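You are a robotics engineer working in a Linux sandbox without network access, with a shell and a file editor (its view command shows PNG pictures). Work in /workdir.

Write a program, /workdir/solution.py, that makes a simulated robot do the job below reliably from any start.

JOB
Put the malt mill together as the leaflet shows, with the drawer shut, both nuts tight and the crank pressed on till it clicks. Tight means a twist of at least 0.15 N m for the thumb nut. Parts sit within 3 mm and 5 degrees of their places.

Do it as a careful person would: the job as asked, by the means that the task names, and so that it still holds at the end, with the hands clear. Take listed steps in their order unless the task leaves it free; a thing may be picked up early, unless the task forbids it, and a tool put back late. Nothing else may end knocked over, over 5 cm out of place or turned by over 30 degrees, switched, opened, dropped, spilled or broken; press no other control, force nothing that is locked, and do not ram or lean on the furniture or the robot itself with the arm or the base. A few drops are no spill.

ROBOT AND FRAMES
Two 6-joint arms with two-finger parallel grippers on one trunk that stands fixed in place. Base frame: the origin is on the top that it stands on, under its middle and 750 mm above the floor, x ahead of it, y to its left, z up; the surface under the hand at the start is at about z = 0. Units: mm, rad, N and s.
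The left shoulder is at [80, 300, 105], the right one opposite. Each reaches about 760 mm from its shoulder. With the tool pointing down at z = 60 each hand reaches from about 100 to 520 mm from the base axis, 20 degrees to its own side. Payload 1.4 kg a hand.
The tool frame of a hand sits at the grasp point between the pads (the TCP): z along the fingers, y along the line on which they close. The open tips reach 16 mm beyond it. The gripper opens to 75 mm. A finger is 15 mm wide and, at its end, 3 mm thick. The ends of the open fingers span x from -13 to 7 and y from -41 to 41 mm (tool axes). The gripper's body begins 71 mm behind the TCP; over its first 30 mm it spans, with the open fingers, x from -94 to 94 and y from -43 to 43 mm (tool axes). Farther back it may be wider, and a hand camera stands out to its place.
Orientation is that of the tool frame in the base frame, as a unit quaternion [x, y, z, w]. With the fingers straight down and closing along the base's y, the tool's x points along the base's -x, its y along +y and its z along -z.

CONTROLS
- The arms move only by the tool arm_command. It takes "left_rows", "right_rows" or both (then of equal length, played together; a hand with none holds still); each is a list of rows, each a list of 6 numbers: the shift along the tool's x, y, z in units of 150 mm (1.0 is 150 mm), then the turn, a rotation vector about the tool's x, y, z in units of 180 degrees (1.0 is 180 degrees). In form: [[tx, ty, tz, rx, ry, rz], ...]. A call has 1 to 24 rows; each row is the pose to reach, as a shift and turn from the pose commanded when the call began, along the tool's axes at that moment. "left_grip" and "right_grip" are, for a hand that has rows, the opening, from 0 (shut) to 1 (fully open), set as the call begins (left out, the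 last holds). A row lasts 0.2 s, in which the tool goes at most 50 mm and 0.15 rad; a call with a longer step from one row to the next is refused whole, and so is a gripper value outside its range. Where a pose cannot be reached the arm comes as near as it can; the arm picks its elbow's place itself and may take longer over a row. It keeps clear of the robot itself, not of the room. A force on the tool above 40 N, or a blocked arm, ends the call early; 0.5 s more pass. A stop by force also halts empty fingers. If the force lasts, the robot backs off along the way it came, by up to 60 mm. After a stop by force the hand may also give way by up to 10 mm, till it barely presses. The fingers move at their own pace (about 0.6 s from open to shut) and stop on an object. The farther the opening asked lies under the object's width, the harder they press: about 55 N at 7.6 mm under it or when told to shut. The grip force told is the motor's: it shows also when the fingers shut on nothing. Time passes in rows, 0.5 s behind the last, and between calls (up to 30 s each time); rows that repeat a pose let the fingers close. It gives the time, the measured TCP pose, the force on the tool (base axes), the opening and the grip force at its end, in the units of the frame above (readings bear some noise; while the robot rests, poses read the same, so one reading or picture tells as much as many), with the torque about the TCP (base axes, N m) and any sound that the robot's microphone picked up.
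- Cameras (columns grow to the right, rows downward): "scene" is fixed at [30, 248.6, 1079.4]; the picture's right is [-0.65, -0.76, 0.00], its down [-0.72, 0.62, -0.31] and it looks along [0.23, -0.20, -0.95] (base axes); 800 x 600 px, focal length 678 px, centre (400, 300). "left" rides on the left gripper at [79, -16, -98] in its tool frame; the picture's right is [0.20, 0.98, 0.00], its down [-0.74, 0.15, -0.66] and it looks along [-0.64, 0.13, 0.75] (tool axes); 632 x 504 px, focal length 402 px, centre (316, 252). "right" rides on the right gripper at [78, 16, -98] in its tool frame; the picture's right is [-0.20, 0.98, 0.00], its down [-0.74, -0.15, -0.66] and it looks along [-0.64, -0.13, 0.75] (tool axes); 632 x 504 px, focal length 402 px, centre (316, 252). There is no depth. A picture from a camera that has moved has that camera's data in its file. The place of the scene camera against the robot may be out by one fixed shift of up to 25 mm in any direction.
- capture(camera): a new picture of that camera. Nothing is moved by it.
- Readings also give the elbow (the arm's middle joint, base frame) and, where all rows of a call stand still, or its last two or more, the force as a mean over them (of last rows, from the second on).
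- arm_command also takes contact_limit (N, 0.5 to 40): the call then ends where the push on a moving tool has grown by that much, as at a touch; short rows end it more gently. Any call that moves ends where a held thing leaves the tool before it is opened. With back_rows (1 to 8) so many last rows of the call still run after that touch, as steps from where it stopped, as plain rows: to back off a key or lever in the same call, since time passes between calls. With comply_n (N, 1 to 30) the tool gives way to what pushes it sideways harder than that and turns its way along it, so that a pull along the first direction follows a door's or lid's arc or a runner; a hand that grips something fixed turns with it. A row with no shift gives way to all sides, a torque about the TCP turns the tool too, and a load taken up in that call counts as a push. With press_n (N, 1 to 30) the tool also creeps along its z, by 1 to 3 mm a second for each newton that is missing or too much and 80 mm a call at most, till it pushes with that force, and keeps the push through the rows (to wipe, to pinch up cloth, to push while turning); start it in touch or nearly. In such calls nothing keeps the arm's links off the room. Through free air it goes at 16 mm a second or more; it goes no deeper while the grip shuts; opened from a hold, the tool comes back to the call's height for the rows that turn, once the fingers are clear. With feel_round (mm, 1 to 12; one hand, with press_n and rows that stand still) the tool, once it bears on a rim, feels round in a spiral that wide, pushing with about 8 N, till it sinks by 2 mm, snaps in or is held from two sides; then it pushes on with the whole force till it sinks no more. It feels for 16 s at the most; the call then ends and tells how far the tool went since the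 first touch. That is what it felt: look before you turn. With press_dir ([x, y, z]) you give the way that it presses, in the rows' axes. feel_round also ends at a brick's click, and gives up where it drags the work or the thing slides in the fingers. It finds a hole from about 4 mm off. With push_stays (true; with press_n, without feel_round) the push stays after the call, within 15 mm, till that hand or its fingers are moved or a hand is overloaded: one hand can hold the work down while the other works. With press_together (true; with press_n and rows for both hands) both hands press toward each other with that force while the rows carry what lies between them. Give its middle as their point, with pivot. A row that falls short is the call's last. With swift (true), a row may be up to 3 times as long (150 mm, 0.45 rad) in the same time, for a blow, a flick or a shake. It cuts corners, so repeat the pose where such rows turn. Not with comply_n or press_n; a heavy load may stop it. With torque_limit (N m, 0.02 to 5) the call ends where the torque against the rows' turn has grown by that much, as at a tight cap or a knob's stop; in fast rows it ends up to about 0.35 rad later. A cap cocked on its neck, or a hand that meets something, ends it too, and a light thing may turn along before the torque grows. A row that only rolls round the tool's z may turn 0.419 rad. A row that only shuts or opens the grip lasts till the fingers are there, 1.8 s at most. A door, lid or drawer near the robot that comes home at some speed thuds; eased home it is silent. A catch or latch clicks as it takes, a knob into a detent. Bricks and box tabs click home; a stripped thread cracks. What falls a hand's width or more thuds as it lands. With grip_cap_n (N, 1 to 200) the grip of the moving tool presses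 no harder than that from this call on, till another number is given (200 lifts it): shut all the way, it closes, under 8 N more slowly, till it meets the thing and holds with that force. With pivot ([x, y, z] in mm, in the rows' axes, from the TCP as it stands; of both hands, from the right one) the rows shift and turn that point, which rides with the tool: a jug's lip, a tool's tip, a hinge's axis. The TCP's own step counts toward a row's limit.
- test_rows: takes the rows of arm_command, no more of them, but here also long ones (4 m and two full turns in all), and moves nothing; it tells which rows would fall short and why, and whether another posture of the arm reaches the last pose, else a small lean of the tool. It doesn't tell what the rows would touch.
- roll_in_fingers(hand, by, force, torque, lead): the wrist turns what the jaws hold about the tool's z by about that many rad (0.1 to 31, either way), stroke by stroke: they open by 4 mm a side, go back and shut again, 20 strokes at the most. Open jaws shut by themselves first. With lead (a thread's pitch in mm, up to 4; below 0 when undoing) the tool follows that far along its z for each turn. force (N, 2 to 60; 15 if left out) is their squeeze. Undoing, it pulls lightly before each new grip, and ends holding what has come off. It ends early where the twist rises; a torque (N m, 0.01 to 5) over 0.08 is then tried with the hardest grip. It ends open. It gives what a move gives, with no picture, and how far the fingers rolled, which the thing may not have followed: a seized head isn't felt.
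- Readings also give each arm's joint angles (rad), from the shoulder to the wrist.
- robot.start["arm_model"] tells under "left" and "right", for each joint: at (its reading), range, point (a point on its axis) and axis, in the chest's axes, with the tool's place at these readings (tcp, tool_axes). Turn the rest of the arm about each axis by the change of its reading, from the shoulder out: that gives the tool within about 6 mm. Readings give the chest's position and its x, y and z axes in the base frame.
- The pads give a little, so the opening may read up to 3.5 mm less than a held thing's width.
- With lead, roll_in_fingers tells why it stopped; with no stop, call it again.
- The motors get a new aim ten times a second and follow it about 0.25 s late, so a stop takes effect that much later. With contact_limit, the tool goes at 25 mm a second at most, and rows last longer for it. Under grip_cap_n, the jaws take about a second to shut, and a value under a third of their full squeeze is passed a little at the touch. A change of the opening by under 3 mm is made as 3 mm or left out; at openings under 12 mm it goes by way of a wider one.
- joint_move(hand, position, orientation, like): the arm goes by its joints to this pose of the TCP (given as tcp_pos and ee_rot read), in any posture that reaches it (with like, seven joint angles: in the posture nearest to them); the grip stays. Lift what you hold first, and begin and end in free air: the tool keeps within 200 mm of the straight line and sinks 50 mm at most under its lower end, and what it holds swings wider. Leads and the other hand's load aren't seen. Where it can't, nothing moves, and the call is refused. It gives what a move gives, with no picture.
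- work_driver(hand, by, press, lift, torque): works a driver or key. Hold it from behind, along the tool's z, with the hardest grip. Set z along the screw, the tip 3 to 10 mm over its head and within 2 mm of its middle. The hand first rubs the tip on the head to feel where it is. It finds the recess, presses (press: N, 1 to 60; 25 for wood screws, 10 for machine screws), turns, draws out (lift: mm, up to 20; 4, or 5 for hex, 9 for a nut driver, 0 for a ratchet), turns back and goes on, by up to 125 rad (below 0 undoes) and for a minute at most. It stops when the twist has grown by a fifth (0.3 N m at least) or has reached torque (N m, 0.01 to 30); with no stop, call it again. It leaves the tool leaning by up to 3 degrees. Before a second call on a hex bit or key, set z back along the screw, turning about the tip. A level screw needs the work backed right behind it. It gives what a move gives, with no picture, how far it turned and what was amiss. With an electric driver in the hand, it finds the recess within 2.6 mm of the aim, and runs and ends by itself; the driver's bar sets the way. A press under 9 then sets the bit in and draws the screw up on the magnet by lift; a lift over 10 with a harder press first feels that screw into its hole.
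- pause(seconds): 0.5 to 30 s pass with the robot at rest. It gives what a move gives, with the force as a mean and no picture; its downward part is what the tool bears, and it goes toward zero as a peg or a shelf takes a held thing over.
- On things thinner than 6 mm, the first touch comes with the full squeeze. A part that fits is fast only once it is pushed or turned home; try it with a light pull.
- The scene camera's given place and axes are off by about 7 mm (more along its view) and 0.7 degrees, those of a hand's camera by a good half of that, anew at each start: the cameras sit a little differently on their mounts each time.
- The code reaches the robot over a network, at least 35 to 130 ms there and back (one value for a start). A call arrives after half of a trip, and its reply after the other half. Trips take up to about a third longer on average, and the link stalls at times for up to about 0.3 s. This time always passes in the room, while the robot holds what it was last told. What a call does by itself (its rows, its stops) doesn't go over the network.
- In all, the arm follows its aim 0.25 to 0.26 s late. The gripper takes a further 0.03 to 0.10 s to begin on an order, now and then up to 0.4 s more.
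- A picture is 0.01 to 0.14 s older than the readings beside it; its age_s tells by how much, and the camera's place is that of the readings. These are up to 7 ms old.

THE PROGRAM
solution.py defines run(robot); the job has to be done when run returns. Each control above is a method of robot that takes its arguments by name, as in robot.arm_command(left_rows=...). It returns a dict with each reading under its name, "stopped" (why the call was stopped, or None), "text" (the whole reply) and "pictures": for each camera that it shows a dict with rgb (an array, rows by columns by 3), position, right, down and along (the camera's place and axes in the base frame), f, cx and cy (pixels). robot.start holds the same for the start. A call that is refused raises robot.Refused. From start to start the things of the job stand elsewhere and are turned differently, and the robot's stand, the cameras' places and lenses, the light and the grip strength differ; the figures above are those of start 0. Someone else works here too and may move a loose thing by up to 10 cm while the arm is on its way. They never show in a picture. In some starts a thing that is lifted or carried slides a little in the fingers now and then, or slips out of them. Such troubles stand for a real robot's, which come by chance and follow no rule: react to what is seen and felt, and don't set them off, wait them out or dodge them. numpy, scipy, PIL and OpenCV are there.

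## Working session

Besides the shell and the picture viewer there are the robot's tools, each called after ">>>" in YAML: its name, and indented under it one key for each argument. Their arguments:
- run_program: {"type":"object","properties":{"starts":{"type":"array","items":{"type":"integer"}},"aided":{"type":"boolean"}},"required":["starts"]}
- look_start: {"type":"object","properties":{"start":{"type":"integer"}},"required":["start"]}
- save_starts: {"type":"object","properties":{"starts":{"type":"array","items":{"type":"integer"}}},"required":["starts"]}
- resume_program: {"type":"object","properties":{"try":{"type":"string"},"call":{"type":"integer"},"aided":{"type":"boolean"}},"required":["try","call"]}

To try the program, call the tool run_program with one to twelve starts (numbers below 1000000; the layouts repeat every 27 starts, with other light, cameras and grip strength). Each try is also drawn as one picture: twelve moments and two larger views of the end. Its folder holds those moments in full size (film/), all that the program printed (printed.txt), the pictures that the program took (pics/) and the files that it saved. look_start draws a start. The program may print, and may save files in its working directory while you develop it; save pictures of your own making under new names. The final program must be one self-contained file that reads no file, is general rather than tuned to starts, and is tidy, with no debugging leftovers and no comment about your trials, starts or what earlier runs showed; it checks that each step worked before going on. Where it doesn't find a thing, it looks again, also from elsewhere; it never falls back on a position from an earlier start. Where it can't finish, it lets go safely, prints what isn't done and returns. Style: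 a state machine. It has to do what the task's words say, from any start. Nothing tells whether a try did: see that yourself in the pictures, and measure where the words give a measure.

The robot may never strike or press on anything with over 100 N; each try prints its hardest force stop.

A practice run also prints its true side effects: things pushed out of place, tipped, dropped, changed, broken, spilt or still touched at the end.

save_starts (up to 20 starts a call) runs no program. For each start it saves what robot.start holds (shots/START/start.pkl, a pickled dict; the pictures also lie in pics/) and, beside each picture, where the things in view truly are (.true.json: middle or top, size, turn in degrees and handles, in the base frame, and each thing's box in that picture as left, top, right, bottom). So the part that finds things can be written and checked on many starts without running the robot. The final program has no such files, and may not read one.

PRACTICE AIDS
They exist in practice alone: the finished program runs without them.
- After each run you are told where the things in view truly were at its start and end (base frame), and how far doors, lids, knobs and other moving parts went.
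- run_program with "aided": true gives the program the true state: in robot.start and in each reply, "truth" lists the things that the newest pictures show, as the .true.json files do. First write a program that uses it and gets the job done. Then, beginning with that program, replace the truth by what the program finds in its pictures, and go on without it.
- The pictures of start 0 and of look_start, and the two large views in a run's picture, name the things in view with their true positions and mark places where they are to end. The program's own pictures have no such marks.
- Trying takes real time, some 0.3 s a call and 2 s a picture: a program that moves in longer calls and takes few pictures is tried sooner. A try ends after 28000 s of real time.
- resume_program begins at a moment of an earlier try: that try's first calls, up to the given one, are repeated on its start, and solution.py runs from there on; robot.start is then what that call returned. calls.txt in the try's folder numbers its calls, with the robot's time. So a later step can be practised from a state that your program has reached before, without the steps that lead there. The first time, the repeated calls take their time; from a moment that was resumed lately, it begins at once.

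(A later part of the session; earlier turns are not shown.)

```bash
cd /workdir && cat src/50_motion.py
```

```text
# --------------------------------------------------------------------------------------- motion

FAR = 40          # clearances beyond this are not worked out
FREE = 10         # the clearance kept in free air
JOINT_SPARE = 0.03


class Hand:
    """One arm with its gripper and camera."""

    def __init__(self, world, name):
        self.world, self.name, self.side = world, name, SIDES[name]
        self.model = ArmModel(world.belief, self.side, np.zeros(6))
        self.take_readings(world.robot.start)
        self.told_mount = inv(self.told_pose) @ told_camera(world.robot.start["pictures"][name])
        self.camera = Thing(world.belief, name + " camera", None, self.model, self.told_mount, spread((2.7, 2.7, 5), 0.3 * DEG))
        self.lens = Lens(world.robot.start["pictures"][name])
        self.load, self.pinch, self.spring, self.stopped = None, None, np.zeros(6), None

    @property
    def pose(self):
        return self.model.pose

    @property
    def other(self):
        return next(hand for hand in self.world.hands if hand is not self)

    @property
    def lag(self):
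        """How far the TCP trails its aim."""
        return (links(self.side, self.model.q + self.spring)[-1] - links(self.side, self.model.q)[-1])[:3, 3]

    def take_readings(self, reply):
        self.told_pose = links(self.side, np.delete(reply[self.name + "_joint angles"], 2))[-1]
        self.told_pose[:3, 3] = reply[self.name + "_tcp_pos"]
        self.model.set_joints(joints_for(self.side, self.told_pose))
        self.opening = reply[self.name + "_gripper_width"]
        self.force = np.array(reply.get(self.name + "_mean force", reply[self.name + "_contact_force"]))
        self.torque = np.array(reply[self.name + "_ft_torque"])

    # ---- what is in the way

    def balls(self, q, opening=None):
        """Centres and radii of balls that cover the arm; those far from the fingertips have some to spare."""
        chain = self.model.links(q)
        hand = hand_balls(self.side, round(self.opening if opening is None else opening))
        arm = np.stack([apply(chain[link], np.array(point)) for link, point, _ in ARM_BALLS], -2)
        radii = np.r_[hand[:, 3] + np.clip(-0.06 * hand[:, 2], 0, 5), [radius + 5 for _, _, radius in ARM_BALLS]]
        return np.concatenate([apply(chain[-1], hand[:, :3]), arm], -2), radii

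    def clearance(self, q, opening=None, ignore=(), extra=()):
        """The least gap between the arm, at each of the postures q, and anything else."""
        centres, radii = self.balls(q, opening)
        solids = self.world.obstacles(ignore=[*ignore, self.load]) + list(extra)
        room = least_gap(centres, radii, solids)
        outer, upper = slice(0, -len(ARM_BALLS)), slice(-len(ARM_BALLS), 5 - len(ARM_BALLS))
        big = radii > 8
        room = np.minimum(room, least_gap(centres[:, outer], radii[outer], [(FIXTURES, np.eye(4))]))
        room = np.minimum(room, ball_gap(centres[:, outer][:, big[outer]], radii[outer][big[outer]], centres[:, upper], radii[upper]))
        if self.other not in ignore:
            theirs, their_radii = self.other.balls(self.other.model.q[None])
            mine, those = big | (np.arange(len(radii)) % 7 == 0), (their_radii > 8) | (np.arange(len(their_radii)) % 7 == 0)
            room = np.minimum(room, ball_gap(centres[:, mine], radii[mine], theirs[:, those], their_radii[those]) - 25)
        return room

    def load_clearance(self, q, ignore=()):
        if not self.load:
            return np.full(len(q), FAR)
        points = apply(self.model.tool(q) @ self.load.local, self.load.shape.skin)
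        solids = self.world.obstacles(ignore=[*ignore, self.load]) + [(FIXTURES, np.eye(4))]
        theirs, their_radii = self.other.balls(self.other.model.q[None])
        room = ball_gap(points[:, ::9], 0, theirs[:, their_radii > 8], their_radii[their_radii > 8])
        return np.minimum(room, least_gap(points, np.zeros(points.shape[1]), solids))

    def room(self, q):
        return np.minimum(self.clearance(q), self.load_clearance(q))

    def raised(self, q, height):
        """A posture near q that has the TCP about that much higher."""
        nudges = np.eye(6)[:3] * 0.01
        slope = (links(self.side, q + nudges)[-1] - links(self.side, q)[-1])[:, :3, 3]
        return q + np.linalg.solve(slope @ slope.T + 0.1 * np.eye(3), slope @ Z * height) @ nudges

    def route(self, goal):
        """Postures that lead to `goal` through free air: a straight way if there is one, else two random trees."""
        start = self.model.q
        ends = np.array([start, goal])
        end_room = np.minimum(self.room(ends) - 2.5, FREE)

        def free(a, b):
            steps = np.linspace(a, b, int(np.abs(b - a) @ (45, 45, 35, 25, 20, 12)) + 2)
            need = np.minimum(FREE, (end_room + 40 * norm(steps[:, None] - ends)).min(1))
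            return all((self.room(steps[k::3]) >= need[k::3]).all() for k in range(min(3, len(steps))))

        if free(start, goal):
            return [goal]
        trees = [[(start, None)], [(goal, None)]]
        for k in range(500):
            tree, other = trees[k % 2], trees[1 - k % 2]
            if k < 12 or k % 8 < 2:
                near = tree[-1]
                aim = self.raised(near[0], 30)
            else:
                aim = start + (goal - start) * RANDOM.uniform() + (0, -0.25, -0.1, -0.1, 0, 0) + RANDOM.normal(size=6) * (0.15 + k / 500)
                near = min(tree, key=lambda node: norm(node[0] - aim))
                aim = near[0] + (aim - near[0]) * min(1, RANDOM.uniform(0.1, 0.8) / norm(aim - near[0]))
            aim = np.clip(aim, JOINT_LOW + JOINT_SPARE, JOINT_HIGH - JOINT_SPARE)
            if not free(near[0], aim):
                continue
            tree.append((aim, near))
            meet = min(other, key=lambda node: norm(node[0] - aim))
            if free(aim, meet[0]):
                halves = [[], []]
                for half, node in zip(halves, (tree[-1], meet) if k % 2 == 0 else (meet, tree[-1])):
                    while node:
                        half.append(node[0])
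                        node = node[1]
                rest, way = halves[0][::-1] + halves[1], []
                while len(rest) > 1:
                    rest = rest[next((j for j in range(len(rest) - 1, 1, -1) if free(rest[0], rest[j])), 1):]
                    way.append(rest[0])
                return way
        raise Setback(f"the {self.name} arm finds no free way")

    # ---- moving

    def play(self, postures, springs=None, opening=None, **options):
        """Sends the postures as rows.  Returns whether they ran to their end.

        The soft joints trail their aim by `self.spring`.  Each posture is aimed beyond by as much,
        which makes up for it, or else by its own one of the `springs`.
        """
        aims = postures + (self.spring if springs is None else springs)
        for k in range(0, len(aims), 24):
            rows = log(inv(links(self.side, self.model.q + self.spring)[-1]) @ links(self.side, aims[k:k + 24])[-1])
            options[self.name + "_rows"] = (rows / np.repeat([150, PI], 3)).tolist()
            if opening is not None:
                options[self.name + "_grip"] = float(np.clip(opening / FULL_OPENING, 0, 1))
            try:
                self.stopped = self.world.hear(self.world.robot.arm_command(**options))["stopped"]
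            except self.world.robot.Refused as refusal:
                raise Setback(f"a move was refused: {refusal}")
            self.spring = aims[k:k + 24][-1] - self.model.q
            if self.stopped:
                self.spring = self.other.spring = np.zeros(6)
                return False
        return True

    def follow(self, postures, pace=1.0, **options):
        """Moves through the postures, easing in and out; at pace 1 the tool goes 35 mm a row."""
        dense = np.vstack([np.linspace(a, b, int(norm(b - a) * 100) + 2) for a, b in itertools.pairwise([self.model.q, *postures])])
        tools = links(self.side, dense)[-1]
        far, turn = gap(tools[:-1], tools[1:])
        gone = np.r_[0, np.cumsum(np.maximum(far / 35, turn / 0.11) / pace)]
        rows = int(gone[-1] * 1.15 + 1.7)
        shares = np.arange(1, rows + 1) / rows
        marks = gone[-1] * (shares - 0.14 * np.sin(2 * PI * shares) / (2 * PI))
        return self.play(np.stack([np.interp(marks, gone, column) for column in dense.T], -1), **options)

    def exert(self, tools, force, torque=np.zeros(3)):
        """Moves through the true poses `tools`, after changing the push that it feels to this force and torque."""
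        q, now = self.model.solve(tools), self.model.q
        if joint_room(q).min() < -0.03:
            raise Setback(f"the {self.name} arm cannot reach along its line")
        self.spring = sprung(self.side, now, -self.force, -self.torque)
        springs = sprung(self.side, q, force, torque)
        extra = int(np.abs(springs[0] - self.spring).max() / 0.03)
        return self.play(np.vstack([np.tile(now, (extra, 1)), q]), np.vstack([np.linspace(self.spring, springs[0], extra + 1)[1:], springs]))

    def bear(self, force, point):
        """Adds this force, as if applied at the point, to its push."""
        q, more = self.model.q, sprung(self.side, self.model.q, force, np.cross(point - self.pose[:3, 3], force) / 1000)
        return self.play(np.tile(q, (3, 1)), self.spring + np.outer([0.5, 1, 1], more))

    def relax(self, share=1.0):
        """Takes back this share of the push that it has built up."""
        springs = np.linspace(self.spring, (1 - share) * self.spring, int(np.abs(self.spring).max() / 0.03) + 2)[1:]
        self.play(np.tile(self.model.q, (len(springs), 1)), springs)

    def travel(self, goal):
        """Goes through free air to the posture `goal`."""
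        if joint_room(goal) < -0.01:
            raise Setback(f"the {self.name} arm cannot reach where it is to go")
        self.spring = np.zeros(6)
        done = self.follow(self.route(goal), 0.75 if self.load else 1.0)
        if done and np.abs(self.model.q - goal).max() > 3 * DEG:
            done = self.follow([goal], 0.5)
        if not done or np.abs(self.model.q - goal).max() > 5 * DEG:
            raise Setback(f"the {self.name} arm was held up on its way")

    def line(self, target, speed=15, **options):
        """Takes the tool straight to the true pose `target`, at `speed` mm a row."""
        far, turn = gap(self.pose, target)
        postures = self.model.solve(between(self.pose, target, np.linspace(0, 1, int(far / 5 + turn / 0.03) + 2)[1:]))
        if joint_room(postures).min() < -0.01:
            raise Setback(f"the {self.name} arm cannot reach along its line")
        return self.follow(postures, speed / 35, **options)

    def withdraw(self, tool, distance):
        """Draws the fingers straight back from the pose `tool`; what the arm cannot do of that, it goes up instead."""
        postures = self.model.solve(tool @ back(np.linspace(0, distance, 9)[1:]))
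        postures = [self.model.q, *postures[np.cumprod(joint_room(postures) > -0.01) > 0]]
        self.follow([*postures, self.raised(postures[-1], distance * (9 - len(postures)) / 8)], 0.25)

    def settle(self, target, within=0.4, tries=4):
        """Corrects for the joints' lag till the tool rests at `target`."""
        for _ in range(tries):
            far, turn = gap(self.pose, target)
            if far + 40 * turn < within or not self.line(target):
                break

    def grip(self, opening, force=200):
        for _ in range(3):
            if abs(opening - self.opening) < 1.5 or self.play(np.tile(self.model.q, (2, 1)), opening=opening, grip_cap_n=force):
                break

    # ---- looking

    def snap(self):
        picture = self.world.robot.capture(camera=self.name)["pictures"][self.name]
        q = joints_for(self.side, told_camera(picture) @ inv(self.told_mount))
        self.model.set_joints(q)
        return View(self, picture["rgb"], q, self.opening)

    def viewpoints(self, targets, distances, flattest, count):
        """Up to `count` free postures from which the camera looks at one of the targets."""
        n = 25 * count
        down = np.arccos(RANDOM.uniform(np.cos(flattest), 1, n))
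        sight = apply(about(Z, RANDOM.uniform(0, 2 * PI, n)) @ about(Y, down), -Z)
        across = unit(np.cross(sight, RANDOM.normal(size=(n, 3))))
        eye = RANDOM.choice(targets, n) - sight * RANDOM.uniform(*distances, (n, 1))
        cameras = from_axes(across, np.cross(sight, across), sight, eye) @ about(X, RANDOM.uniform(-20, -8, n) * DEG)
        q = self.model.solve(cameras @ inv(self.camera.local))
        q = q[joint_room(q) > 0.08][:count]
        return q[self.room(q) > FREE + 8] if len(q) else q

    def shows(self, q, points, solids):
        """For each posture and point, whether the camera would see the point."""
        cameras = self.model.tool(q) @ self.camera.local
        free = self.lens.free_of([(gripper(round(self.opening)), inv(self.camera.local))])
        shown = self.lens.read(free, self.lens.pixels(apply(inv(cameras), points)))
        for row, eye in zip(shown, cameras[:, :3, 3]):
            for shape, T in solids:
                near = np.nonzero(row & (norm(np.cross(unit(points - eye), apply(T, shape.middle) - eye)) < shape.radius))[0]
                if len(near):
                    row[near] = ~shape.hides(apply(inv(T), eye), apply(inv(T), points[near]))
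        return shown


def least_gap(centres, radii, solids):
    """For each row of balls, the least gap to the table and to the solids, given as (shape, pose)."""
    room = np.minimum((centres[..., 2] - radii).min(-1), FAR)
    low, high = centres.min(1) - radii.max(), centres.max(1) + radii.max()
    for shape, T in solids:
        corners = apply(T, shape.corners)
        rows = np.nonzero(((low < corners.max(0) + FAR) & (high > corners.min(0) - FAR)).all(1))[0]
        local = apply(inv(T), centres[rows])
        beyond = np.maximum(shape.low - local, local - shape.high).max(-1) - radii
        row, ball = np.nonzero(beyond < room[rows, None])
        if len(row):
            np.minimum.at(room, rows[row], shape.heights(local[row, ball]).min(1) - radii[ball])
    return room


def ball_gap(centres, radii, others, other_radii):
    square = (centres ** 2).sum(-1)[..., None] + (others ** 2).sum(-1)[:, None] - 2 * centres @ np.swapaxes(others, 1, 2)
    return (np.sqrt(np.maximum(square, 0)) - np.reshape(radii, (-1, 1)) - other_radii).min((1, 2))
```

```bash
cd /workdir && cat src/60_world.py
```

```text
# ---------------------------------------------------------------------------------------- world

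UNEXPLORED = Shape([box((100, 700), (-650, 650), (0, 70), PAPER), box((160, 700), (-220, 220), (0, 160), PAPER),
                    box((250, 700), (-420, 420), (0, 160), PAPER),
                    hull([(x, y, z) for x, z in ((440, 0), (570, 275), (800, 275), (800, 0)) for y in (-420, 420)], PAPER)], step=100)
TABLE_SPOTS = np.array([(x, y, 20) for x in range(140, 541, 40) for y in range(-600, 601, 40)], float)
TABLE_LOW, TABLE_HIGH = (100, -600), (560, 600)
FLATNESS = np.diag([0, 0, 1 / 0.3, 1 / (0.05 * DEG), 1 / (0.05 * DEG), 0]) ** 2
GOOD_FIT, SURE_FIT = 0.3, 0.45
TRACE = None
SURPRISE = 40     # a match farther than this from the belief (chi squared) is taken for a false one
NUDGED, SLID = spread(4, 5 * DEG), spread((4, 4, 0), (0, 0, 4 * DEG))
PARKED = np.array([-0.25, -0.45, 1.45, 1.25, PI / 2, 0])
MODEL_DOUBT = spread(0.25, 0.15 * DEG)
SIZE_DOUBT = 0.2  # how far a model's size may be off, which shows as an error in depth


class World:
    """The robot and all it knows of the things on the table."""

    def __init__(self, robot):
        self.robot, self.belief = robot, Belief()
        self.hands = [Hand(self, name) for name in SIDES]
        self.things = []
        self.frame, self.leaflet = self.add("frame", FRAME), self.add("leaflet", LEAFLET)
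        self.drawer, self.lid, self.hopper = self.add("drawer", DRAWER), self.add("lid", LID), self.add("hopper", HOPPER)
        self.boards = [self.add("roller board", ROLLER_BOARD), self.add("hopper board", HOPPER_BOARD)]
        self.rollers = [self.add("drive roller", DRIVE_ROLLER), self.add("short roller", SHORT_ROLLER)]
        self.crank = self.add("crank", CRANK)
        self.caps = [self.add(f"cap {k}", CAP) for k in (1, 2)]
        self.nuts = [self.add(f"nut {k}", NUT) for k in (1, 2)]
        self.standing, self.fitted = [self.frame, *self.boards], []
        self.explored, self.sounds = False, ""

    def add(self, name, shape):
        self.things.append(Thing(self.belief, name, shape))
        return self.things[-1]

    def hear(self, reply):
        self.sounds += str(reply.get("heard", ""))
        for hand in self.hands:
            hand.take_readings(reply)
        for hand in self.hands:
            thing = hand.load
            if thing and hand.opening < 0.4 * hand.pinch.width:
                hand.load = None
                thing.lose()
                raise Setback(f"the {thing.name} slipped out of the fingers")
        return reply

    def solids(self, but=None):
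        return [(thing.shape, thing.pose) for thing in self.things if thing.known and thing is not but]

    def obstacles(self, ignore=()):
        """The solids of all things but the ignored ones and what rides on them."""
        known = [(thing.shape, thing.pose) for thing in self.things
                 if thing.known and not any(other and thing.rides_on(other) for other in ignore)]
        return known if self.explored else known + [(UNEXPLORED, np.eye(4))]

    def match(self, views, shape, guess, J, solids, shift=0):
        """Fits a shape near the guess, whose doubt is that of J @ the belief's errors."""
        cov = shape.moves @ (self.belief.cov(J) + MODEL_DOUBT + shift) @ shape.moves
        to_middle = adjoint(pose(-apply(guess, shape.middle)) @ guess)
        loose = to_middle @ cov @ to_middle.T
        slack = np.sqrt(np.diag(loose) @ np.repeat([1, shape.radius ** 2 / 3], 3))
        starts = [guess] if slack < 2.5 else search(shape, guess[None], loose, views, 0.4 * slack, keep=1 + int(slack > 10))
        depth = np.r_[apply(inv(guess), views[0].camera[:3, 3]) - shape.middle, 0, 0, 0] * SIZE_DOUBT / shape.radius
        fit = max((Fit(shape, start, guess, cov, views, solids, MODEL_DOUBT + np.outer(depth, depth)) for start in starts),
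                  key=lambda fit: fit.quality)
        fit.slack, fit.off = slack, log(inv(guess) @ fit.pose)
        if fit.amount:
            off = log(inv(guess) @ fit.pose)
            if off @ np.linalg.solve(cov + np.linalg.inv(fit.information + np.linalg.inv(spread(100, 1))), off) > SURPRISE:
                fit.quality = 0
        return fit

    def take_in(self, fit, guess, J):
        self.belief.learn(J, fit.information, fit.pull + fit.information @ log(inv(guess) @ fit.pose))

    def measure(self, view, thing, least=GOOD_FIT, shift=None):
        """Matches the thing to the view, where it is believed to be or else within `shift` (a covariance) of that.

        A good match goes into the belief.
        """
        view.hand.model.set_joints(view.q)
        view.place()
        J = thing.seen_from(view.hand.camera)[1]
        solids = self.solids(but=thing) + view.intruders
        fit = self.match([view], thing.shape, thing.pose, J, solids)
        if shift is not None and fit.quality < SURE_FIT:
            wider = self.match([view], thing.shape, thing.pose, J, solids, shift)
            if wider.quality > max(fit.quality + 0.1, least) and wider.amount > 8 + 0.55 * thing.shape.radius:
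                thing.doubt(shift)
                fit = wider
        fit.good = fit.quality > least and fit.amount > 12
        if fit.good:
            self.take_in(fit, thing.pose, J)
            view.place()
        if TRACE: TRACE(view, thing, fit)
        return fit

    def look(self, hand, *things, shift=None):
        """Takes a picture and measures the things in it, which may have been nudged; returns those that were made out."""
        view = hand.snap()
        view.intruders = [(gripper(round(hand.other.opening)), hand.other.pose)]
        usual = [SLID if thing in self.standing else None if thing in self.fitted else NUDGED for thing in things]
        return [thing for thing, nudge in zip(things, usual) if self.measure(view, thing, shift=nudge if shift is None else shift).good]

    def candidates(self, thing, views, low, high, loose=None):
        """The best fits of a thing that lies loose between the table's points `low` and `high`."""
        shape, step, solids = thing.shape, 3 + 0.16 * thing.shape.radius, self.solids(but=thing)
        places = np.array(list(itertools.product(*(np.arange(a, b + step, step) for a, b in zip(low, high)), [0 if thing in self.standing else 7])))
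        for view in views:
            view.overlook([(other, T) for other, T in solids if other.materials[0] != BOARD])
        seeds = []
        for up in shape.ups:
            rests = shape.resting(up, 1.3 * step)
            hearts = places + apply(rests[0], shape.pieces[0].mean(0))
            hints = sum(view.colour_scores(shape.materials[0], hearts, step / 2) for view in views)
            chosen = np.argsort(-hints)[:min(2000, 20000 // len(rests) // len(shape.ups))]
            seeds.append((pose(places[chosen, None]) @ rests).reshape(-1, 4, 4))
        if loose is None:
            lift, tip = (2, 0.01) if thing in self.standing else (8, min(0.2, 14 / shape.radius))
            loose = spread((step, step, lift), (tip, tip, step / shape.radius))

        def best_fits(starts):
            fits = [rough_fit(shape, T, views, solids) for T in starts if not sunk(shape, T, solids)]
            return sorted(fits, key=lambda fit: -fit.merit)

        fits = best_fits(search(shape, np.concatenate(seeds), loose, views, 0.55 * step, keep=5))
        if fits and shape.spin is None:
            middle = apply(fits[0].pose, shape.middle)
            turned = pose(middle) @ QUARTER_TURNS[1:] @ pose(-middle) @ fits[0].pose
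            fits += best_fits([search(shape, T[None], loose / 4, views, 0.2 * step)[0] for T in turned])
        return sorted(fits, key=lambda fit: -fit.merit)

    def adopt(self, thing, fit):
        """Takes the fit as the thing's pose, which is then only as sure as the camera that saw it best."""
        view = fit.views[0]
        view.hand.model.set_joints(view.q)
        thing.put(inv(view.camera) @ fit.pose, spread(1.5, 1.5 / thing.shape.radius), view.hand.camera)
        self.leave(thing)

    def leave(self, thing):
        """From now on the thing stays where it is on the table; if it is one that stands flat, that is a measurement."""
        before = self.belief.P
        for _ in range(3 if thing in self.standing else 0):
            self.belief.P = before.copy()
            flat = levelled(pose((0, 0, -thing.pose[2, 3])) @ thing.pose)
            self.belief.learn(thing.jacobian(), FLATNESS, FLATNESS @ log(inv(thing.pose) @ flat))
        thing.attach(None)

    def find(self, thing, views, low=TABLE_LOW, high=TABLE_HIGH):
        thing.put(None, 0)
        fits = self.candidates(thing, views, low, high); thing.merits = [round(f.merit, 2) for f in fits[:3]]
        if fits and fits[0].merit > (0.25 if thing.shape.radius < 100 else 0.12):
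            self.adopt(thing, fits[0])
        return thing.known

    def find_rollers(self, views):
        """The short roller's model fits both; the drive roller is the one on which the long shaft fits best."""
        drive, short = self.rollers
        drive.put(None, 0)
        drive.shape = SHORT_ROLLER
        found = self.find(short, views) and self.find(drive, views)
        drive.shape = DRIVE_ROLLER
        if not found:
            for roller in self.rollers:
                roller.put(None, 0)
            return
        others = [(shape, T) for shape, T in self.solids() if shape.spin is not X]
        plain = [rough_fit(SHORT_ROLLER, roller.pose, views, others) for roller in self.rollers]
        long = [(rough_fit(DRIVE_ROLLER, plain[k].pose @ turn, views, others), k) for k in (0, 1) for turn in HALF_TURN]
        fit, k = max(long, key=lambda option: option[0].quality / max(plain[option[1]].quality, 0.1))
        self.adopt(drive, fit)
        self.adopt(short, plain[1 - k])

    def share_seen(self, view, thing):
        return view.unhidden(apply(thing.pose, thing.shape.spots[::8]), view.blockers([])).mean()

    def calibrate(self, views, things, rounds):
        """Measures the things in all views, the clearest matches first; each round is (least share in sight, least quality)."""
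        done = []
        for share, least in rounds:
            for view, thing in itertools.product(views, things):
                if thing.known and (view, thing) not in done and self.share_seen(view, thing) > share:
                    if self.measure(view, thing, least).good:
                        done.append((view, thing))
        for view in views:
            view.place()
        return done

    def first_sight(self, views):
        """Finds the frame while the arms are still far from calibrated, in whichever single view shows it best."""
        middle = TABLE_SPOTS[np.abs(TABLE_SPOTS[:, 1]) < 250] + 80 * Z
        best = sorted(views, key=lambda view: -np.maximum(view.colour_scores(GREEN, middle, 6), 0).sum())[:4]
        fits = [fit for view in best for fit in self.candidates(self.frame, [view], (200, -260), (500, 260), spread(20, (0.06, 0.06, 0.15)))]
        fit = max(fits, key=lambda fit: fit.merit * min(fit.amount, 200), default=None)
        if fit and fit.quality > 0.35:
            self.adopt(self.frame, fit)
        return self.frame.known

    def face_frame(self, views):
        """The frame looks much the same from behind; this settles which side is its front."""
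        front, back = (rough_fit(FRAME, T, views, self.solids(but=self.frame)) for T in self.frame.pose @ HALF_TURN)
        if back.quality > front.quality:
            self.frame.relabel(HALF_TURN[1])
        return abs(back.quality - front.quality)

    def learn_mount(self, views):
        """The open fingers, the same in all of a camera's pictures, show how it sits."""
        hand = views[0].hand
        J = -adjoint(hand.camera.local) @ np.eye(len(self.belief.P))[hand.camera.at]
        fit = self.match([View(hand, view.rgb, hand.model.q, None) for view in views], OPEN_FINGERS, hand.pose, J, [])
        if fit.quality > GOOD_FIT / 2:
            self.take_in(fit, hand.pose, J)
        return fit

    def rise(self, hand):
        """Lifts the fingertips straight up from where they start, leaning the tool only as far as the reach asks."""
        start = hand.pose
        lean = unit(np.cross(start[:3, 3] - LINK_ENDS[0] * (1, hand.side, 1), Z))
        postures = []
        for height in np.linspace(start[2, 3], 230, 8)[1:]:
            tools = pose(np.r_[start[:2, 3], height], np.multiply.outer(np.arange(0, 60) * DEG, lean)) @ pose(-start[:3, 3]) @ start
            q = hand.model.solve(tools)
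            postures.append(q[np.argmax(joint_room(q) > 0.08)])
        hand.follow(postures, 0.6)

    def tour(self, hand, spots, count, earlier=(), distances=(250, 480)):
        """Takes `count` pictures that, with the earlier ones, show the spots several times, from near and from above."""
        def worth_of(cameras):
            sight = spots - cameras[..., None, :3, 3]
            return np.clip(-400 * sight[..., 2] / norm(sight) ** 2, 0, 1) ** 2

        wanted, stops = np.ones(len(spots)), []
        for view in earlier:
            wanted *= 1 - 0.7 * worth_of(view.camera) * view.unhidden(spots, view.blockers(self.solids()))
        q = hand.viewpoints(RANDOM.choice(spots, 200, p=wanted / wanted.sum()), distances, 50 * DEG, 500)
        worth = worth_of(hand.model.tool(q) @ hand.camera.local) * hand.shows(q, spots, self.solids())
        for _ in range(count if len(q) else 0):
            best = np.argmax(worth @ wanted)
            stops.append(q[best])
            wanted *= 1 - 0.7 * worth[best]
            worth *= np.minimum(norm(q - q[best]), 1)[:, None]
        views = []
        while stops:
            hand.travel(stops.pop(np.argmin(norm(np.array(stops) - hand.model.q))))
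            views.append(hand.snap())
        return views

    def relocate(self, thing):
        """Searches for a thing round where it was last, then farther and farther off."""
        thing.lose()
        views = []
        for reach, count in ((130, 3), (260, 4), (1200, 8)):
            spots = TABLE_SPOTS[norm(TABLE_SPOTS[:, :2] - thing.last_spot[:2]) < reach + thing.shape.radius / 2]
            fresh = []
            for hand in self.hands:
                own = spots[spots[:, 1] * hand.side > -130]
                if not hand.load and len(own) > 0.5 * len(spots):
                    self.park(hand.other)
                    hand.grip(FULL_OPENING)
                    fresh += self.tour(hand, own, count, views + fresh, (200 + thing.shape.radius, 330 + thing.shape.radius))
            self.calibrate(fresh, self.standing, [(0.2, 0.35)])
            views += fresh
            if fresh and self.find(thing, views, spots[:, :2].min(0) - 20, spots[:, :2].max(0) + 20):
                return
        raise Setback(f"the {thing.name} is not found")

    def observe(self, hand, things, spot, avoid=(), away_from=()):
        """Brings the free hand's camera to where it sees the spot best, across the given lines of sight, and measures the things.

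        `avoid` are postures that the other arm is about to take.
        """
        hand.grip(FULL_OPENING)
        q, avoid = hand.viewpoints([spot], (150, 330), 70 * DEG, 600), np.array([hand.other.model.q, *avoid])
        if not len(q):
            return []
        theirs, radii = hand.other.balls(avoid)
        theirs, radii = theirs[:, radii > 8].reshape(1, -1, 3), np.tile(radii[radii > 8], len(avoid))
        mine, my_radii = hand.balls(q)
        q = q[ball_gap(mine[:, ::3], my_radii[::3], theirs, radii) > 50]
        if not len(q):
            return []
        solids = self.solids() + [(gripper(round(hand.other.opening)), hand.other.pose)]
        sight = spot - (hand.model.tool(q) @ hand.camera.local)[:, :3, 3]
        worth = np.min([norm(np.cross(unit(sight), line)) for line in away_from] + [np.ones(len(q))], 0) / norm(sight)
        for thing in things:
            points = apply(thing.pose, thing.shape.spots + 1.5 * thing.shape.spot_faces)
            nearest = np.argsort(norm(points - spot))
            worth *= np.sqrt(hand.shows(q, points[nearest[:120:4]], solids).mean(1) * hand.shows(q, points[nearest[::16]], solids).mean(1))
        worth *= np.exp(-0.1 * norm(q - hand.model.q))
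        hand.travel(q[worth.argmax()])
        return self.look(hand, *things)

    def park(self, hand):
        if norm(hand.model.q - PARKED) > 0.1:
            hand.travel(PARKED)


def sunk(shape, T, solids):
    """Whether a shape at T would be deep in the table or in one of the solids."""
    points = apply(T, shape.spots[::4] - shape.spot_faces[::4])
    inside = np.any([other.heights(apply(inv(at), points)).min(1) < 0 for other, at in solids], 0)
    return np.mean(inside | (points[:, 2] < -4)) > 0.35


def rough_fit(shape, T, views, solids):
    return Fit(shape, T, T, spread(3, 3 / shape.radius), views, solids, spread(1.2, 0.3 * DEG))
```

```bash
cd /workdir && cat src/70_grasps.py src/75_floor.py
```

```text
# --------------------------------------------------------------------------------------- grasps

class Pinch:
    """One way to take a shape: at any of the points, closing along any of the axes on `width` mm.

    The fingers open by `spare` mm a side to come and by 2 mm a side to go.
    """

    def __init__(self, shape, points, axes, width, cost=0.0, spare=8, depths=(3, 8)):
        self.shape, self.points, self.axes, self.depths = shape, points, axes, depths
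        self.width, self.cost = width, cost
        self.wide, self.loose, self.shut = width + 2 * spare, max(width + 4, 12), width - 2

    def tools(self):
        """The tool's poses in the shape's axes at which only the pads touch it."""
        tools = []
        for point, axis, sign in itertools.product(self.points, self.axes, (1, -1)):
            first = unit(np.cross(axis, Y if abs(axis[2]) > 0.9 else Z))
            turned = from_axes(np.cross(sign * axis, first), sign * axis, first, point) @ about(Y, np.arange(0, 360, 7.5) * DEG)
            tools += [turned @ back(depth) for depth in self.depths]
        tools = np.concatenate(tools)
        for opening, distance, need in ((self.width + 1.5, 0, 0.2), (self.loose, 12, 1), (self.wide, 0, 2), (self.wide, 25, 2)):
            for side in SIDES.values():
                balls = hand_balls(side, round(opening))
                centres = apply(tools @ back(distance), balls[:, :3])
                tools = tools[least_gap(centres + 1000 * Z, balls[:, 3], [(self.shape, pose(1000 * Z))]) > need]
        return tools


class Poke:
    """One way to push a shape: with the tips of the shut fingers on the point, along `way`."""
    wide = loose = shut = 0
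    STAND_OFF = 6

    def __init__(self, shape, point, way):
        fingers = SIGHTS[SIGHTS @ way > 0.2]
        first = unit(np.cross(fingers, (1, 2, 3)))
        tools = (from_axes(first, np.cross(fingers, first), fingers, point)[:, None] @ about(Z, np.arange(12) * PI / 6)).reshape(-1, 4, 4)
        tips = apply(tools, hand_balls(1, 0)[:12, :3]) - point - 16 * tools[:, None, :3, 2]
        first_tip = tips[np.arange(len(tips)), (tips @ way).argmax(1)]
        tools = pose(-0.5 * first_tip - (0.5 * first_tip @ way + self.STAND_OFF)[:, None] * way) @ tools @ back(16)
        balls = hand_balls(1, 0)
        room = least_gap(apply(tools, balls[:, :3]) + 1000 * Z, balls[:, 3], [(shape, pose(1000 * Z))])
        self.tools = tools[room > self.STAND_OFF - 0.5]
        self.cost = 2 * (1 - self.tools[:, :3, 2] @ way)


POKES = {DRAWER: [Poke(DRAWER, np.array([0, -81.3, 27.1]), Y)], FRAME: [Poke(FRAME, np.array([-64, -12, 104]), X)],
         CAP: [Poke(CAP, np.array([0, y, 12.1]), -Z) for y in (-12, 12)]}
PINCHES = {
    FRAME: [Pinch(FRAME, [(x, y, 68) for x in range(-24, 25, 6) for y in (-45.5, 45.5)], [Y], 30, spare=6, depths=[7])],
    DRAWER: [Pinch(DRAWER, [(x, -54.2, 44) for x in (-15, 0, 15)], [Y], 7.9, depths=[3]),
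             Pinch(DRAWER, [(x, y, 41) for x in (-67.7, 67.7) for y in (-35, -20)], [X], 4.8, 0.3, depths=[3])],
    **{shape: [Pinch(shape, [(x, 0, 0)], apply(about(X, np.arange(-2, 3) * PI / 12), Y), 31.8, abs(x) / 30, spare=6, depths=(7, 11))
               for x in (-14, 0, 14)]
       for shape in (SHORT_ROLLER, DRIVE_ROLLER)},
    CAP: [Pinch(CAP, [(0, y, 6) for y in (-12, 12)], [X], 22, depths=(8, 11, 13)),
          Pinch(CAP, [(0, y, 6) for y in (-30, 30)], [X], 22, 0.5, depths=(8, 11, 13)),
          Pinch(CAP, [(0, y, 6) for y in (-34, 34)], [Z], 12.1, 1.0, spare=6, depths=(6, 10)),
          Pinch(CAP, [(0, 0, -11)], [Y], 43, 1.0, spare=6, depths=(9, 12))],
    NUT: [Pinch(NUT, [(0, 0, 2.4)], apply(about(Z, np.arange(12) * PI / 12), X), 21, depths=(8, 11)),
          Pinch(NUT, [(0, 0, 0)], [Z], 15, 0.5, spare=6, depths=[11])],
    CRANK: [Pinch(CRANK, [(16.3, 0, -24)], [X], 6.6, spare=5, depths=(7, 10)),
            Pinch(CRANK, [(16.3, 0, -40)], [X], 6.6, 0.5, spare=5, depths=(7, 10)),
            Pinch(CRANK, [(42, 0, -73.2)], [Z], 22, 1.5)],
    HOPPER: [Pinch(HOPPER, [(x, y, 134) for x in (-58.3, 58.3) for y in (-15, 0, 15)], [X], 3.3, depths=[7]),
             Pinch(HOPPER, [(x, y, 134) for x in (-15, 0, 15) for y in (-58.3, 58.3)], [Y], 3.3, depths=[7])],
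    LID: [Pinch(LID, [(0, 0, 25.3)], apply(about(Z, np.arange(12) * PI / 12), X), 22.8, depths=(5, 9))],
}


class Seat:
    """Where a thing is to go: any of the `poses` on `base` (None for the table), at their costs.

    It comes in straight from the shift `way`, and may be let go short of home by any of `shorts` mm.
    `detours` are further poses, in its own axes at home, through which the hand must be able to take it;
    `lean` is the most that the tool may lean there.
    """

    def __init__(self, base, poses, way, shorts=(0,), costs=0, detours=(), lean=PI):
        self.base, self.poses, self.shorts, self.lean = base, np.reshape(poses, (-1, 4, 4)), np.array(shorts, float), lean
        self.length, self.out = norm(np.array(way, float)), unit(np.array(way, float))
        self.costs, self.detours = np.broadcast_to(costs, len(self.poses)), np.reshape(detours, (-1, 4, 4))

    @property
    def way_in(self):
        return -(self.base.pose[:3, :3] @ self.out if self.base else self.out)

    def along(self, homes, distances):
        """The thing's poses on the table when it is that far from home."""
        poses = pose(np.multiply.outer(distances, self.out)) @ homes
        return self.base.pose @ poses if self.base else poses


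Move = collections.namedtuple("Move", "cost hand pinch grasp home short")
NO_MOVE = Move(np.inf, *[None] * 5)
APPROACH, LIFT, RETREAT = 50, 35, 30
REGRASP_COST, NO_WAY = 3, 50


def cheapest(moves):
    return min(moves, key=lambda move: move.cost, default=NO_MOVE)


def strain(hand, tools):
    """A cost for each row of tool poses, from their lean and the joints' room, and the postures."""
    q = hand.model.solve(tools)
    room = joint_room(q).min(-1)
    lean = np.arccos(np.clip(-tools[..., 0, 2, 2], -1, 1))
    reach = np.maximum(norm(tools[..., 0, :2, 3] - LINK_ENDS[0, :2] * (1, hand.side)) - 350, 0)
    return np.where(room > JOINT_SPARE, 0.6 * lean ** 2 + reach / 300 + 0.06 / np.maximum(room, JOINT_SPARE), np.inf), q


def crowding(hand, q, opening, ignore, need):
    """A cost for each row of postures, from how near the hand comes to other things."""
    room = hand.clearance(q.reshape(-1, 6), opening, [*ignore, hand.other]).reshape(q.shape[:-1]).min(-1)
    return np.where(room > need, 2 / np.clip(room, 0.8, 8), np.inf)


def approach_path(tools):
    return np.stack([tools, tools @ back(15), tools @ back(APPROACH), pose(LIFT * Z) @ tools], -3)


def pick_costs(hand, thing, pinch, tools, need=1.2):
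    """What it costs to take the thing with the tool at each of these poses."""
    costs, q = strain(hand, approach_path(tools))
    for postures, opening in ((q[:, :3], pinch.wide), (q[:, :1], pinch.shut)):
        rows = np.isfinite(costs)
        if rows.any():
            costs[rows] += crowding(hand, postures[rows], opening, [thing], need) / 2
    return costs


def placings(hand, thing, pinch, grasps, costs, seat, slack=0.0, need=0.8):
    """For each grasp, which costs `costs` to begin with, the cheapest Move that ends at the seat.

    Moves that would cost `slack` more than the best one are passed over.
    """
    homes, shorts = (a.ravel() for a in np.meshgrid(np.arange(len(seat.poses)), seat.shorts))
    distances = shorts[:, None] + np.outer(seat.length - shorts, [0, 0.25, 0.6, 1])
    path = np.concatenate([seat.along(seat.poses[homes, None], distances), seat.along(seat.poses[homes, None], 0) @ seat.detours], 1)
    fixed = seat.costs[homes] + 4 * (shorts - shorts.min()) / seat.length
    if seat.base:
        points = apply(path, thing.shape.skin[::3]).reshape(len(path), -1, 3)
        fixed[least_gap(points, np.zeros(points.shape[1]), hand.world.obstacles([thing, hand.world.frame])) < 0] = np.inf
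    tools = path @ grasps[:, None, None]
    more, q = strain(hand, np.concatenate([tools, tools[:, :, :1] @ back(RETREAT)], 2))
    least = np.where(-tools[:, :, 0, 2, 2] >= np.cos(seat.lean), costs[:, None] + more + fixed, np.inf)
    order = np.argsort(least, axis=None)[:min(np.isfinite(least).sum(), 2400)]
    total = np.full(least.shape, np.inf)
    for k in range(0, len(order), 80):
        g, t = np.unravel_index(order[k:k + 80], least.shape)
        if least[g[0], t[0]] + 0.5 > total.min() + slack:
            break
        total[g, t] = least[g, t] + (crowding(hand, q[g, t], pinch.loose, [thing], need) + crowding(hand, q[g, t, :1], pinch.shut, [thing], need)) / 2
    return [Move(row[t], hand, pinch, grasp, seat.poses[homes[t]], shorts[t]) for row, t, grasp in zip(total, total.argmin(1), grasps)]


def plan(hands, thing, seat, ways=PINCHES):
    """The cheapest way to take the thing to the seat in one grasp; its cost is inf if there is none."""
    best = NO_MOVE
    for pinch, hand in itertools.product(ways[thing.shape], hands):
        costs = pick_costs(hand, thing, pinch, thing.pose @ pinch.tools) + pinch.cost
        rows = costs < best.cost - 0.5
        if rows.any():
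            best = cheapest([best, *placings(hand, thing, pinch, pinch.tools[rows], costs[rows], seat)])
    return best


def plan_held(hand, seat):
    """The cheapest way to the seat for what the hand holds."""
    return placings(hand, hand.load, hand.pinch, inv(hand.load.local)[None], np.zeros(1), seat, need=-0.7)[0]


def stopovers(hands, thing, rests, seat):
    """A seat of poses at which to put the thing down, each costed by the rest of the way from there, in one or two more grasps.

    `rests` has a row of poses for each side that the thing can lie on.
    """
    # A nut may be let go tipped, which lets the hand turn it farther over; it then drops flat.
    tips = np.array([0, -1, 1] if thing.shape is NUT else [0])
    rests = rests @ about(Y, 18 * DEG * tips)[:, None, None]
    lowest = apply(rests, thing.shape.corners)[..., 2].min(-1)
    rests[..., 2, 3] += lowest[0] - lowest
    taking, placing = [], []
    for pinch, hand in itertools.product(PINCHES[thing.shape], hands):
        balls = hand_balls(hand.side, round(pinch.wide))
        tools = pinch.tools if thing.shape is not NUT else pinch.tools[np.abs(pinch.tools[:, 1:3, 1]).max(1) > 0.999]
        costs = np.full((*rests.shape[:3], len(tools)), np.inf)
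        for k in np.ndindex(rests.shape[:2]):
            room = least_gap(apply(pose(-lowest[0, k[1], 0] * Z) @ rests[k][0] @ tools, balls[:, :3]), balls[:, 3], [])
            costs[k][:, room > 1.5] = strain(hand, approach_path(rests[k][:, None] @ tools[room > 1.5]))[0] + 2 / np.minimum(room[room > 1.5], 8)
        rows = np.isfinite(costs).any((0, 1, 2))
        if rows.any():
            taking.append(costs[..., rows].reshape(len(tips), -1, rows.sum()) + pinch.cost)
            placing += [move.cost for move in placings(hand, thing, pinch, tools[rows], np.zeros(rows.sum()), seat, slack=2)]
    taking = np.concatenate(taking, 2)
    direct = (taking[0] + placing).min(1)
    onward = np.minimum(direct, (taking[0] + (taking + direct[:, None]).min((0, 1))).min(1) + REGRASP_COST)
    return Seat(None, rests, 25 * Z, costs=np.add.outer(0.5 * np.abs(tips), np.minimum(onward, NO_WAY) + REGRASP_COST).ravel())


Handover = collections.namedtuple("Handover", "cost giving taking place")
NO_HANDOVER = Handover(np.inf, NO_MOVE, NO_MOVE, None)
MEETING_LOW, MEETING_HIGH = (200, -120), (420, 120, 380)
HANDS_APART = 30


def handover(thing, holds, seat):
    """The cheapest way to pass the thing in mid-air from one of the `holds`, Moves of one hand, to the other hand and so to the seat."""
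    def few(moves):
        moves = sorted((move for move in moves if np.isfinite(move.cost)), key=lambda move: move.cost)
        return moves[:40] + moves[40:240:5]

    def hands_at(moves):
        balls = np.array([hand_balls(move.hand.side, round(move.pinch.wide)) for move in moves])
        balls = balls[:, (balls[0, :, 3] > 0) | (np.arange(balls.shape[1]) % 3 == 0)]
        return apply(np.array([move.grasp for move in moves]), balls[..., :3]), balls[0, :, 3]

    holds, best = few(holds), NO_HANDOVER
    takes = holds and few(move for pinch in PINCHES[thing.shape]
                          for move in placings(holds[0].hand.other, thing, pinch, pinch.tools, np.full(len(pinch.tools), pinch.cost), seat, 3))
    if not takes:
        return best
    (centres, radii), theirs = hands_at(holds), hands_at(takes)
    apart = np.array([ball_gap(own[None], radii, *theirs) for own in centres])
    costs = np.add.outer([move.cost for move in holds], [move.cost for move in takes]) + REGRASP_COST
    costs += np.where(apart > HANDS_APART, 10 / np.maximum(apart - HANDS_APART + 5, 5), np.inf)
    places = pose(RANDOM.uniform(MEETING_LOW, MEETING_HIGH, (3000, 3)), Rotation.from_quat(RANDOM.normal(size=(3000, 4))).as_rotvec())
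    for k in np.argsort(costs, axis=None)[:20]:
        pair = holds[k // len(takes)], takes[k % len(takes)]
        if costs.flat[k] + 0.5 > best.cost:
            break
        postures = [move.hand.model.solve(places[:, None] @ move.grasp @ back(np.array([0, APPROACH]))) for move in pair]
        room = np.minimum(*(joint_room(q).min(1) for q in postures))
        rows = np.argsort(-room)[:min((room > 0.1).sum(), 20)]
        if len(rows):
            free = np.minimum(*(move.hand.clearance(q[rows, 0], move.pinch.wide, [thing, move.hand.other]) for move, q in zip(pair, postures)))
            arms = [move.hand.balls(q[rows, 0], move.pinch.wide) for move, q in zip(pair, postures)]
            more = np.where((free > 2 * FREE) & (ball_gap(*arms[0], *arms[1]) > HANDS_APART - 6), 0.1 / room[rows], np.inf)
            best = cheapest([best, Handover(costs.flat[k] + more.min(), *pair, places[rows[more.argmin()]])])
    return best


def plan_handover(hand, thing, seat):
    """The Move with which this hand best picks the thing up for the other to take it on, costed to the seat."""
    best = handover(thing, [Move(cost + pinch.cost, hand, pinch, grasp, None, 0) for pinch in PINCHES[thing.shape]
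                            for cost, grasp in zip(pick_costs(hand, thing, pinch, thing.pose @ pinch.tools), pinch.tools)], seat)
    return best.giving._replace(cost=best.cost)


# ---------------------------------------------------------------------------------------- floor

class Floor:
    """A map of how much room there is round each point of the table; `over_boards`, their plates do not count."""
    CORNER, CELL = np.array([-100, -700]), 2

    def __init__(self, solids, over_boards=False):
        free = np.ones((700, 450), np.uint8)
        for shape, T in solids + [(FIXTURES, np.eye(4))]:
            for points, material in zip(shape.pieces, shape.materials):
                if not (over_boards and material == BOARD):
                    cv2.fillConvexPoly(free, cv2.convexHull(self.cells(apply(T, points))), 0)
        self.distances = self.CELL * cv2.distanceTransform(free, cv2.DIST_L2, 5).T

    def cells(self, points):
        return np.rint((points[..., :2] - self.CORNER) / self.CELL).astype(np.int32)

    def room(self, points):
        return self.distances[*np.moveaxis(np.clip(self.cells(points), 0, np.array(self.distances.shape) - 1), -1, 0)]

    def room_round(self, poses, xs, ys):
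        """The room round a rectangle that is given in the axes of each of the poses."""
        grid = np.meshgrid(*(np.linspace(a, b, int((b - a) / 14) + 2) for a, b in (xs, ys)), 0)
        return functools.reduce(np.minimum, (self.room(apply(poses, point)) for point in np.stack(grid, -1).reshape(-1, 3)))


class Slides:
    """The `stands` to which the frame can be slid from `start`, with the room round each and the cost of the way there."""
    STEP, TURNS = 10, 36
    ARM = 100         # the lever at which the frame's foot rubs on the table

    def __init__(self, solids, start):
        xs, ys = (np.arange((low - at) // self.STEP - 1, (high - at) // self.STEP + 3) * self.STEP
                  for at, low, high in zip(start[:2, 3], np.minimum((130, -250), start[:2, 3]), np.maximum((440, 250), start[:2, 3])))
        x, y, turn = np.meshgrid(xs, ys, np.arange(self.TURNS) * 2 * PI / self.TURNS, indexing="ij")
        self.start, self.changes = start, np.stack([x, y, turn], -1).reshape(-1, 3)
        self.stands = self.moved(self.changes)
        self.floor = Floor(solids)
        self.room = np.minimum(self.floor.room_round(self.stands, (-85, 85), (-62, 60)),
                               Floor(solids, over_boards=True).room_round(self.stands, (-10, 10), (-85, -65)))
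        self.first = norm(self.changes).argmin()
        nodes = np.arange(x.size).reshape(x.shape)
        toll = np.where(self.room >= min(6, self.room[self.first]), 1 + (15 / np.maximum(self.room, 2)) ** 2, np.inf)
        toll[nodes[0]] = toll[nodes[:, 0]] = np.inf
        steps = np.array([step for step in itertools.product((-1, 0, 1), repeat=3) if step > (0, 0, 0)])
        a, b = np.tile(nodes.ravel(), len(steps)), np.concatenate([np.roll(nodes, step, (0, 1, 2)).ravel() for step in steps])
        weights = np.repeat(norm(steps * (self.STEP, self.STEP, self.ARM * 2 * PI / self.TURNS)), x.size) * (toll[a] + toll[b]) / 2
        self.graph = coo_matrix((weights, (a, b)), (x.size, x.size)).tocsr()
        self.costs, self.before = dijkstra(self.graph, False, self.first, True)

    def moved(self, changes):
        here = self.start[:3, 3]
        return pose(here + changes * (1, 1, 0), changes * (0, 0, 1)) @ pose(-here) @ self.start

    def costs_from(self, index):
        return dijkstra(self.graph, False, index)

    def nearest(self, stand):
        far, turn = gap(self.stands, stand)
        return np.argmin(np.where(np.isfinite(self.costs), np.hypot(far, self.ARM * turn), np.inf))

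    def path(self, index):
        """The frame's poses on the way to a stand, about 5 mm apart."""
        nodes = [index]
        while nodes[-1] != self.first:
            nodes.append(self.before[nodes[-1]])
        changes = self.changes[nodes[::-1]]
        changes[:, 2] = np.unwrap(changes[:, 2])
        for _ in range(4):
            changes[1:-1] = (changes[:-2] + 2 * changes[1:-1] + changes[2:]) / 4
        gone = np.r_[0, np.cumsum(norm(np.diff(changes, axis=0) * (1, 1, self.ARM)))]
        marks = np.linspace(0, gone[-1], int(gone[-1] / 5) + 2)
        return self.moved(np.stack([np.interp(marks, gone, column) for column in changes.T], -1))
```

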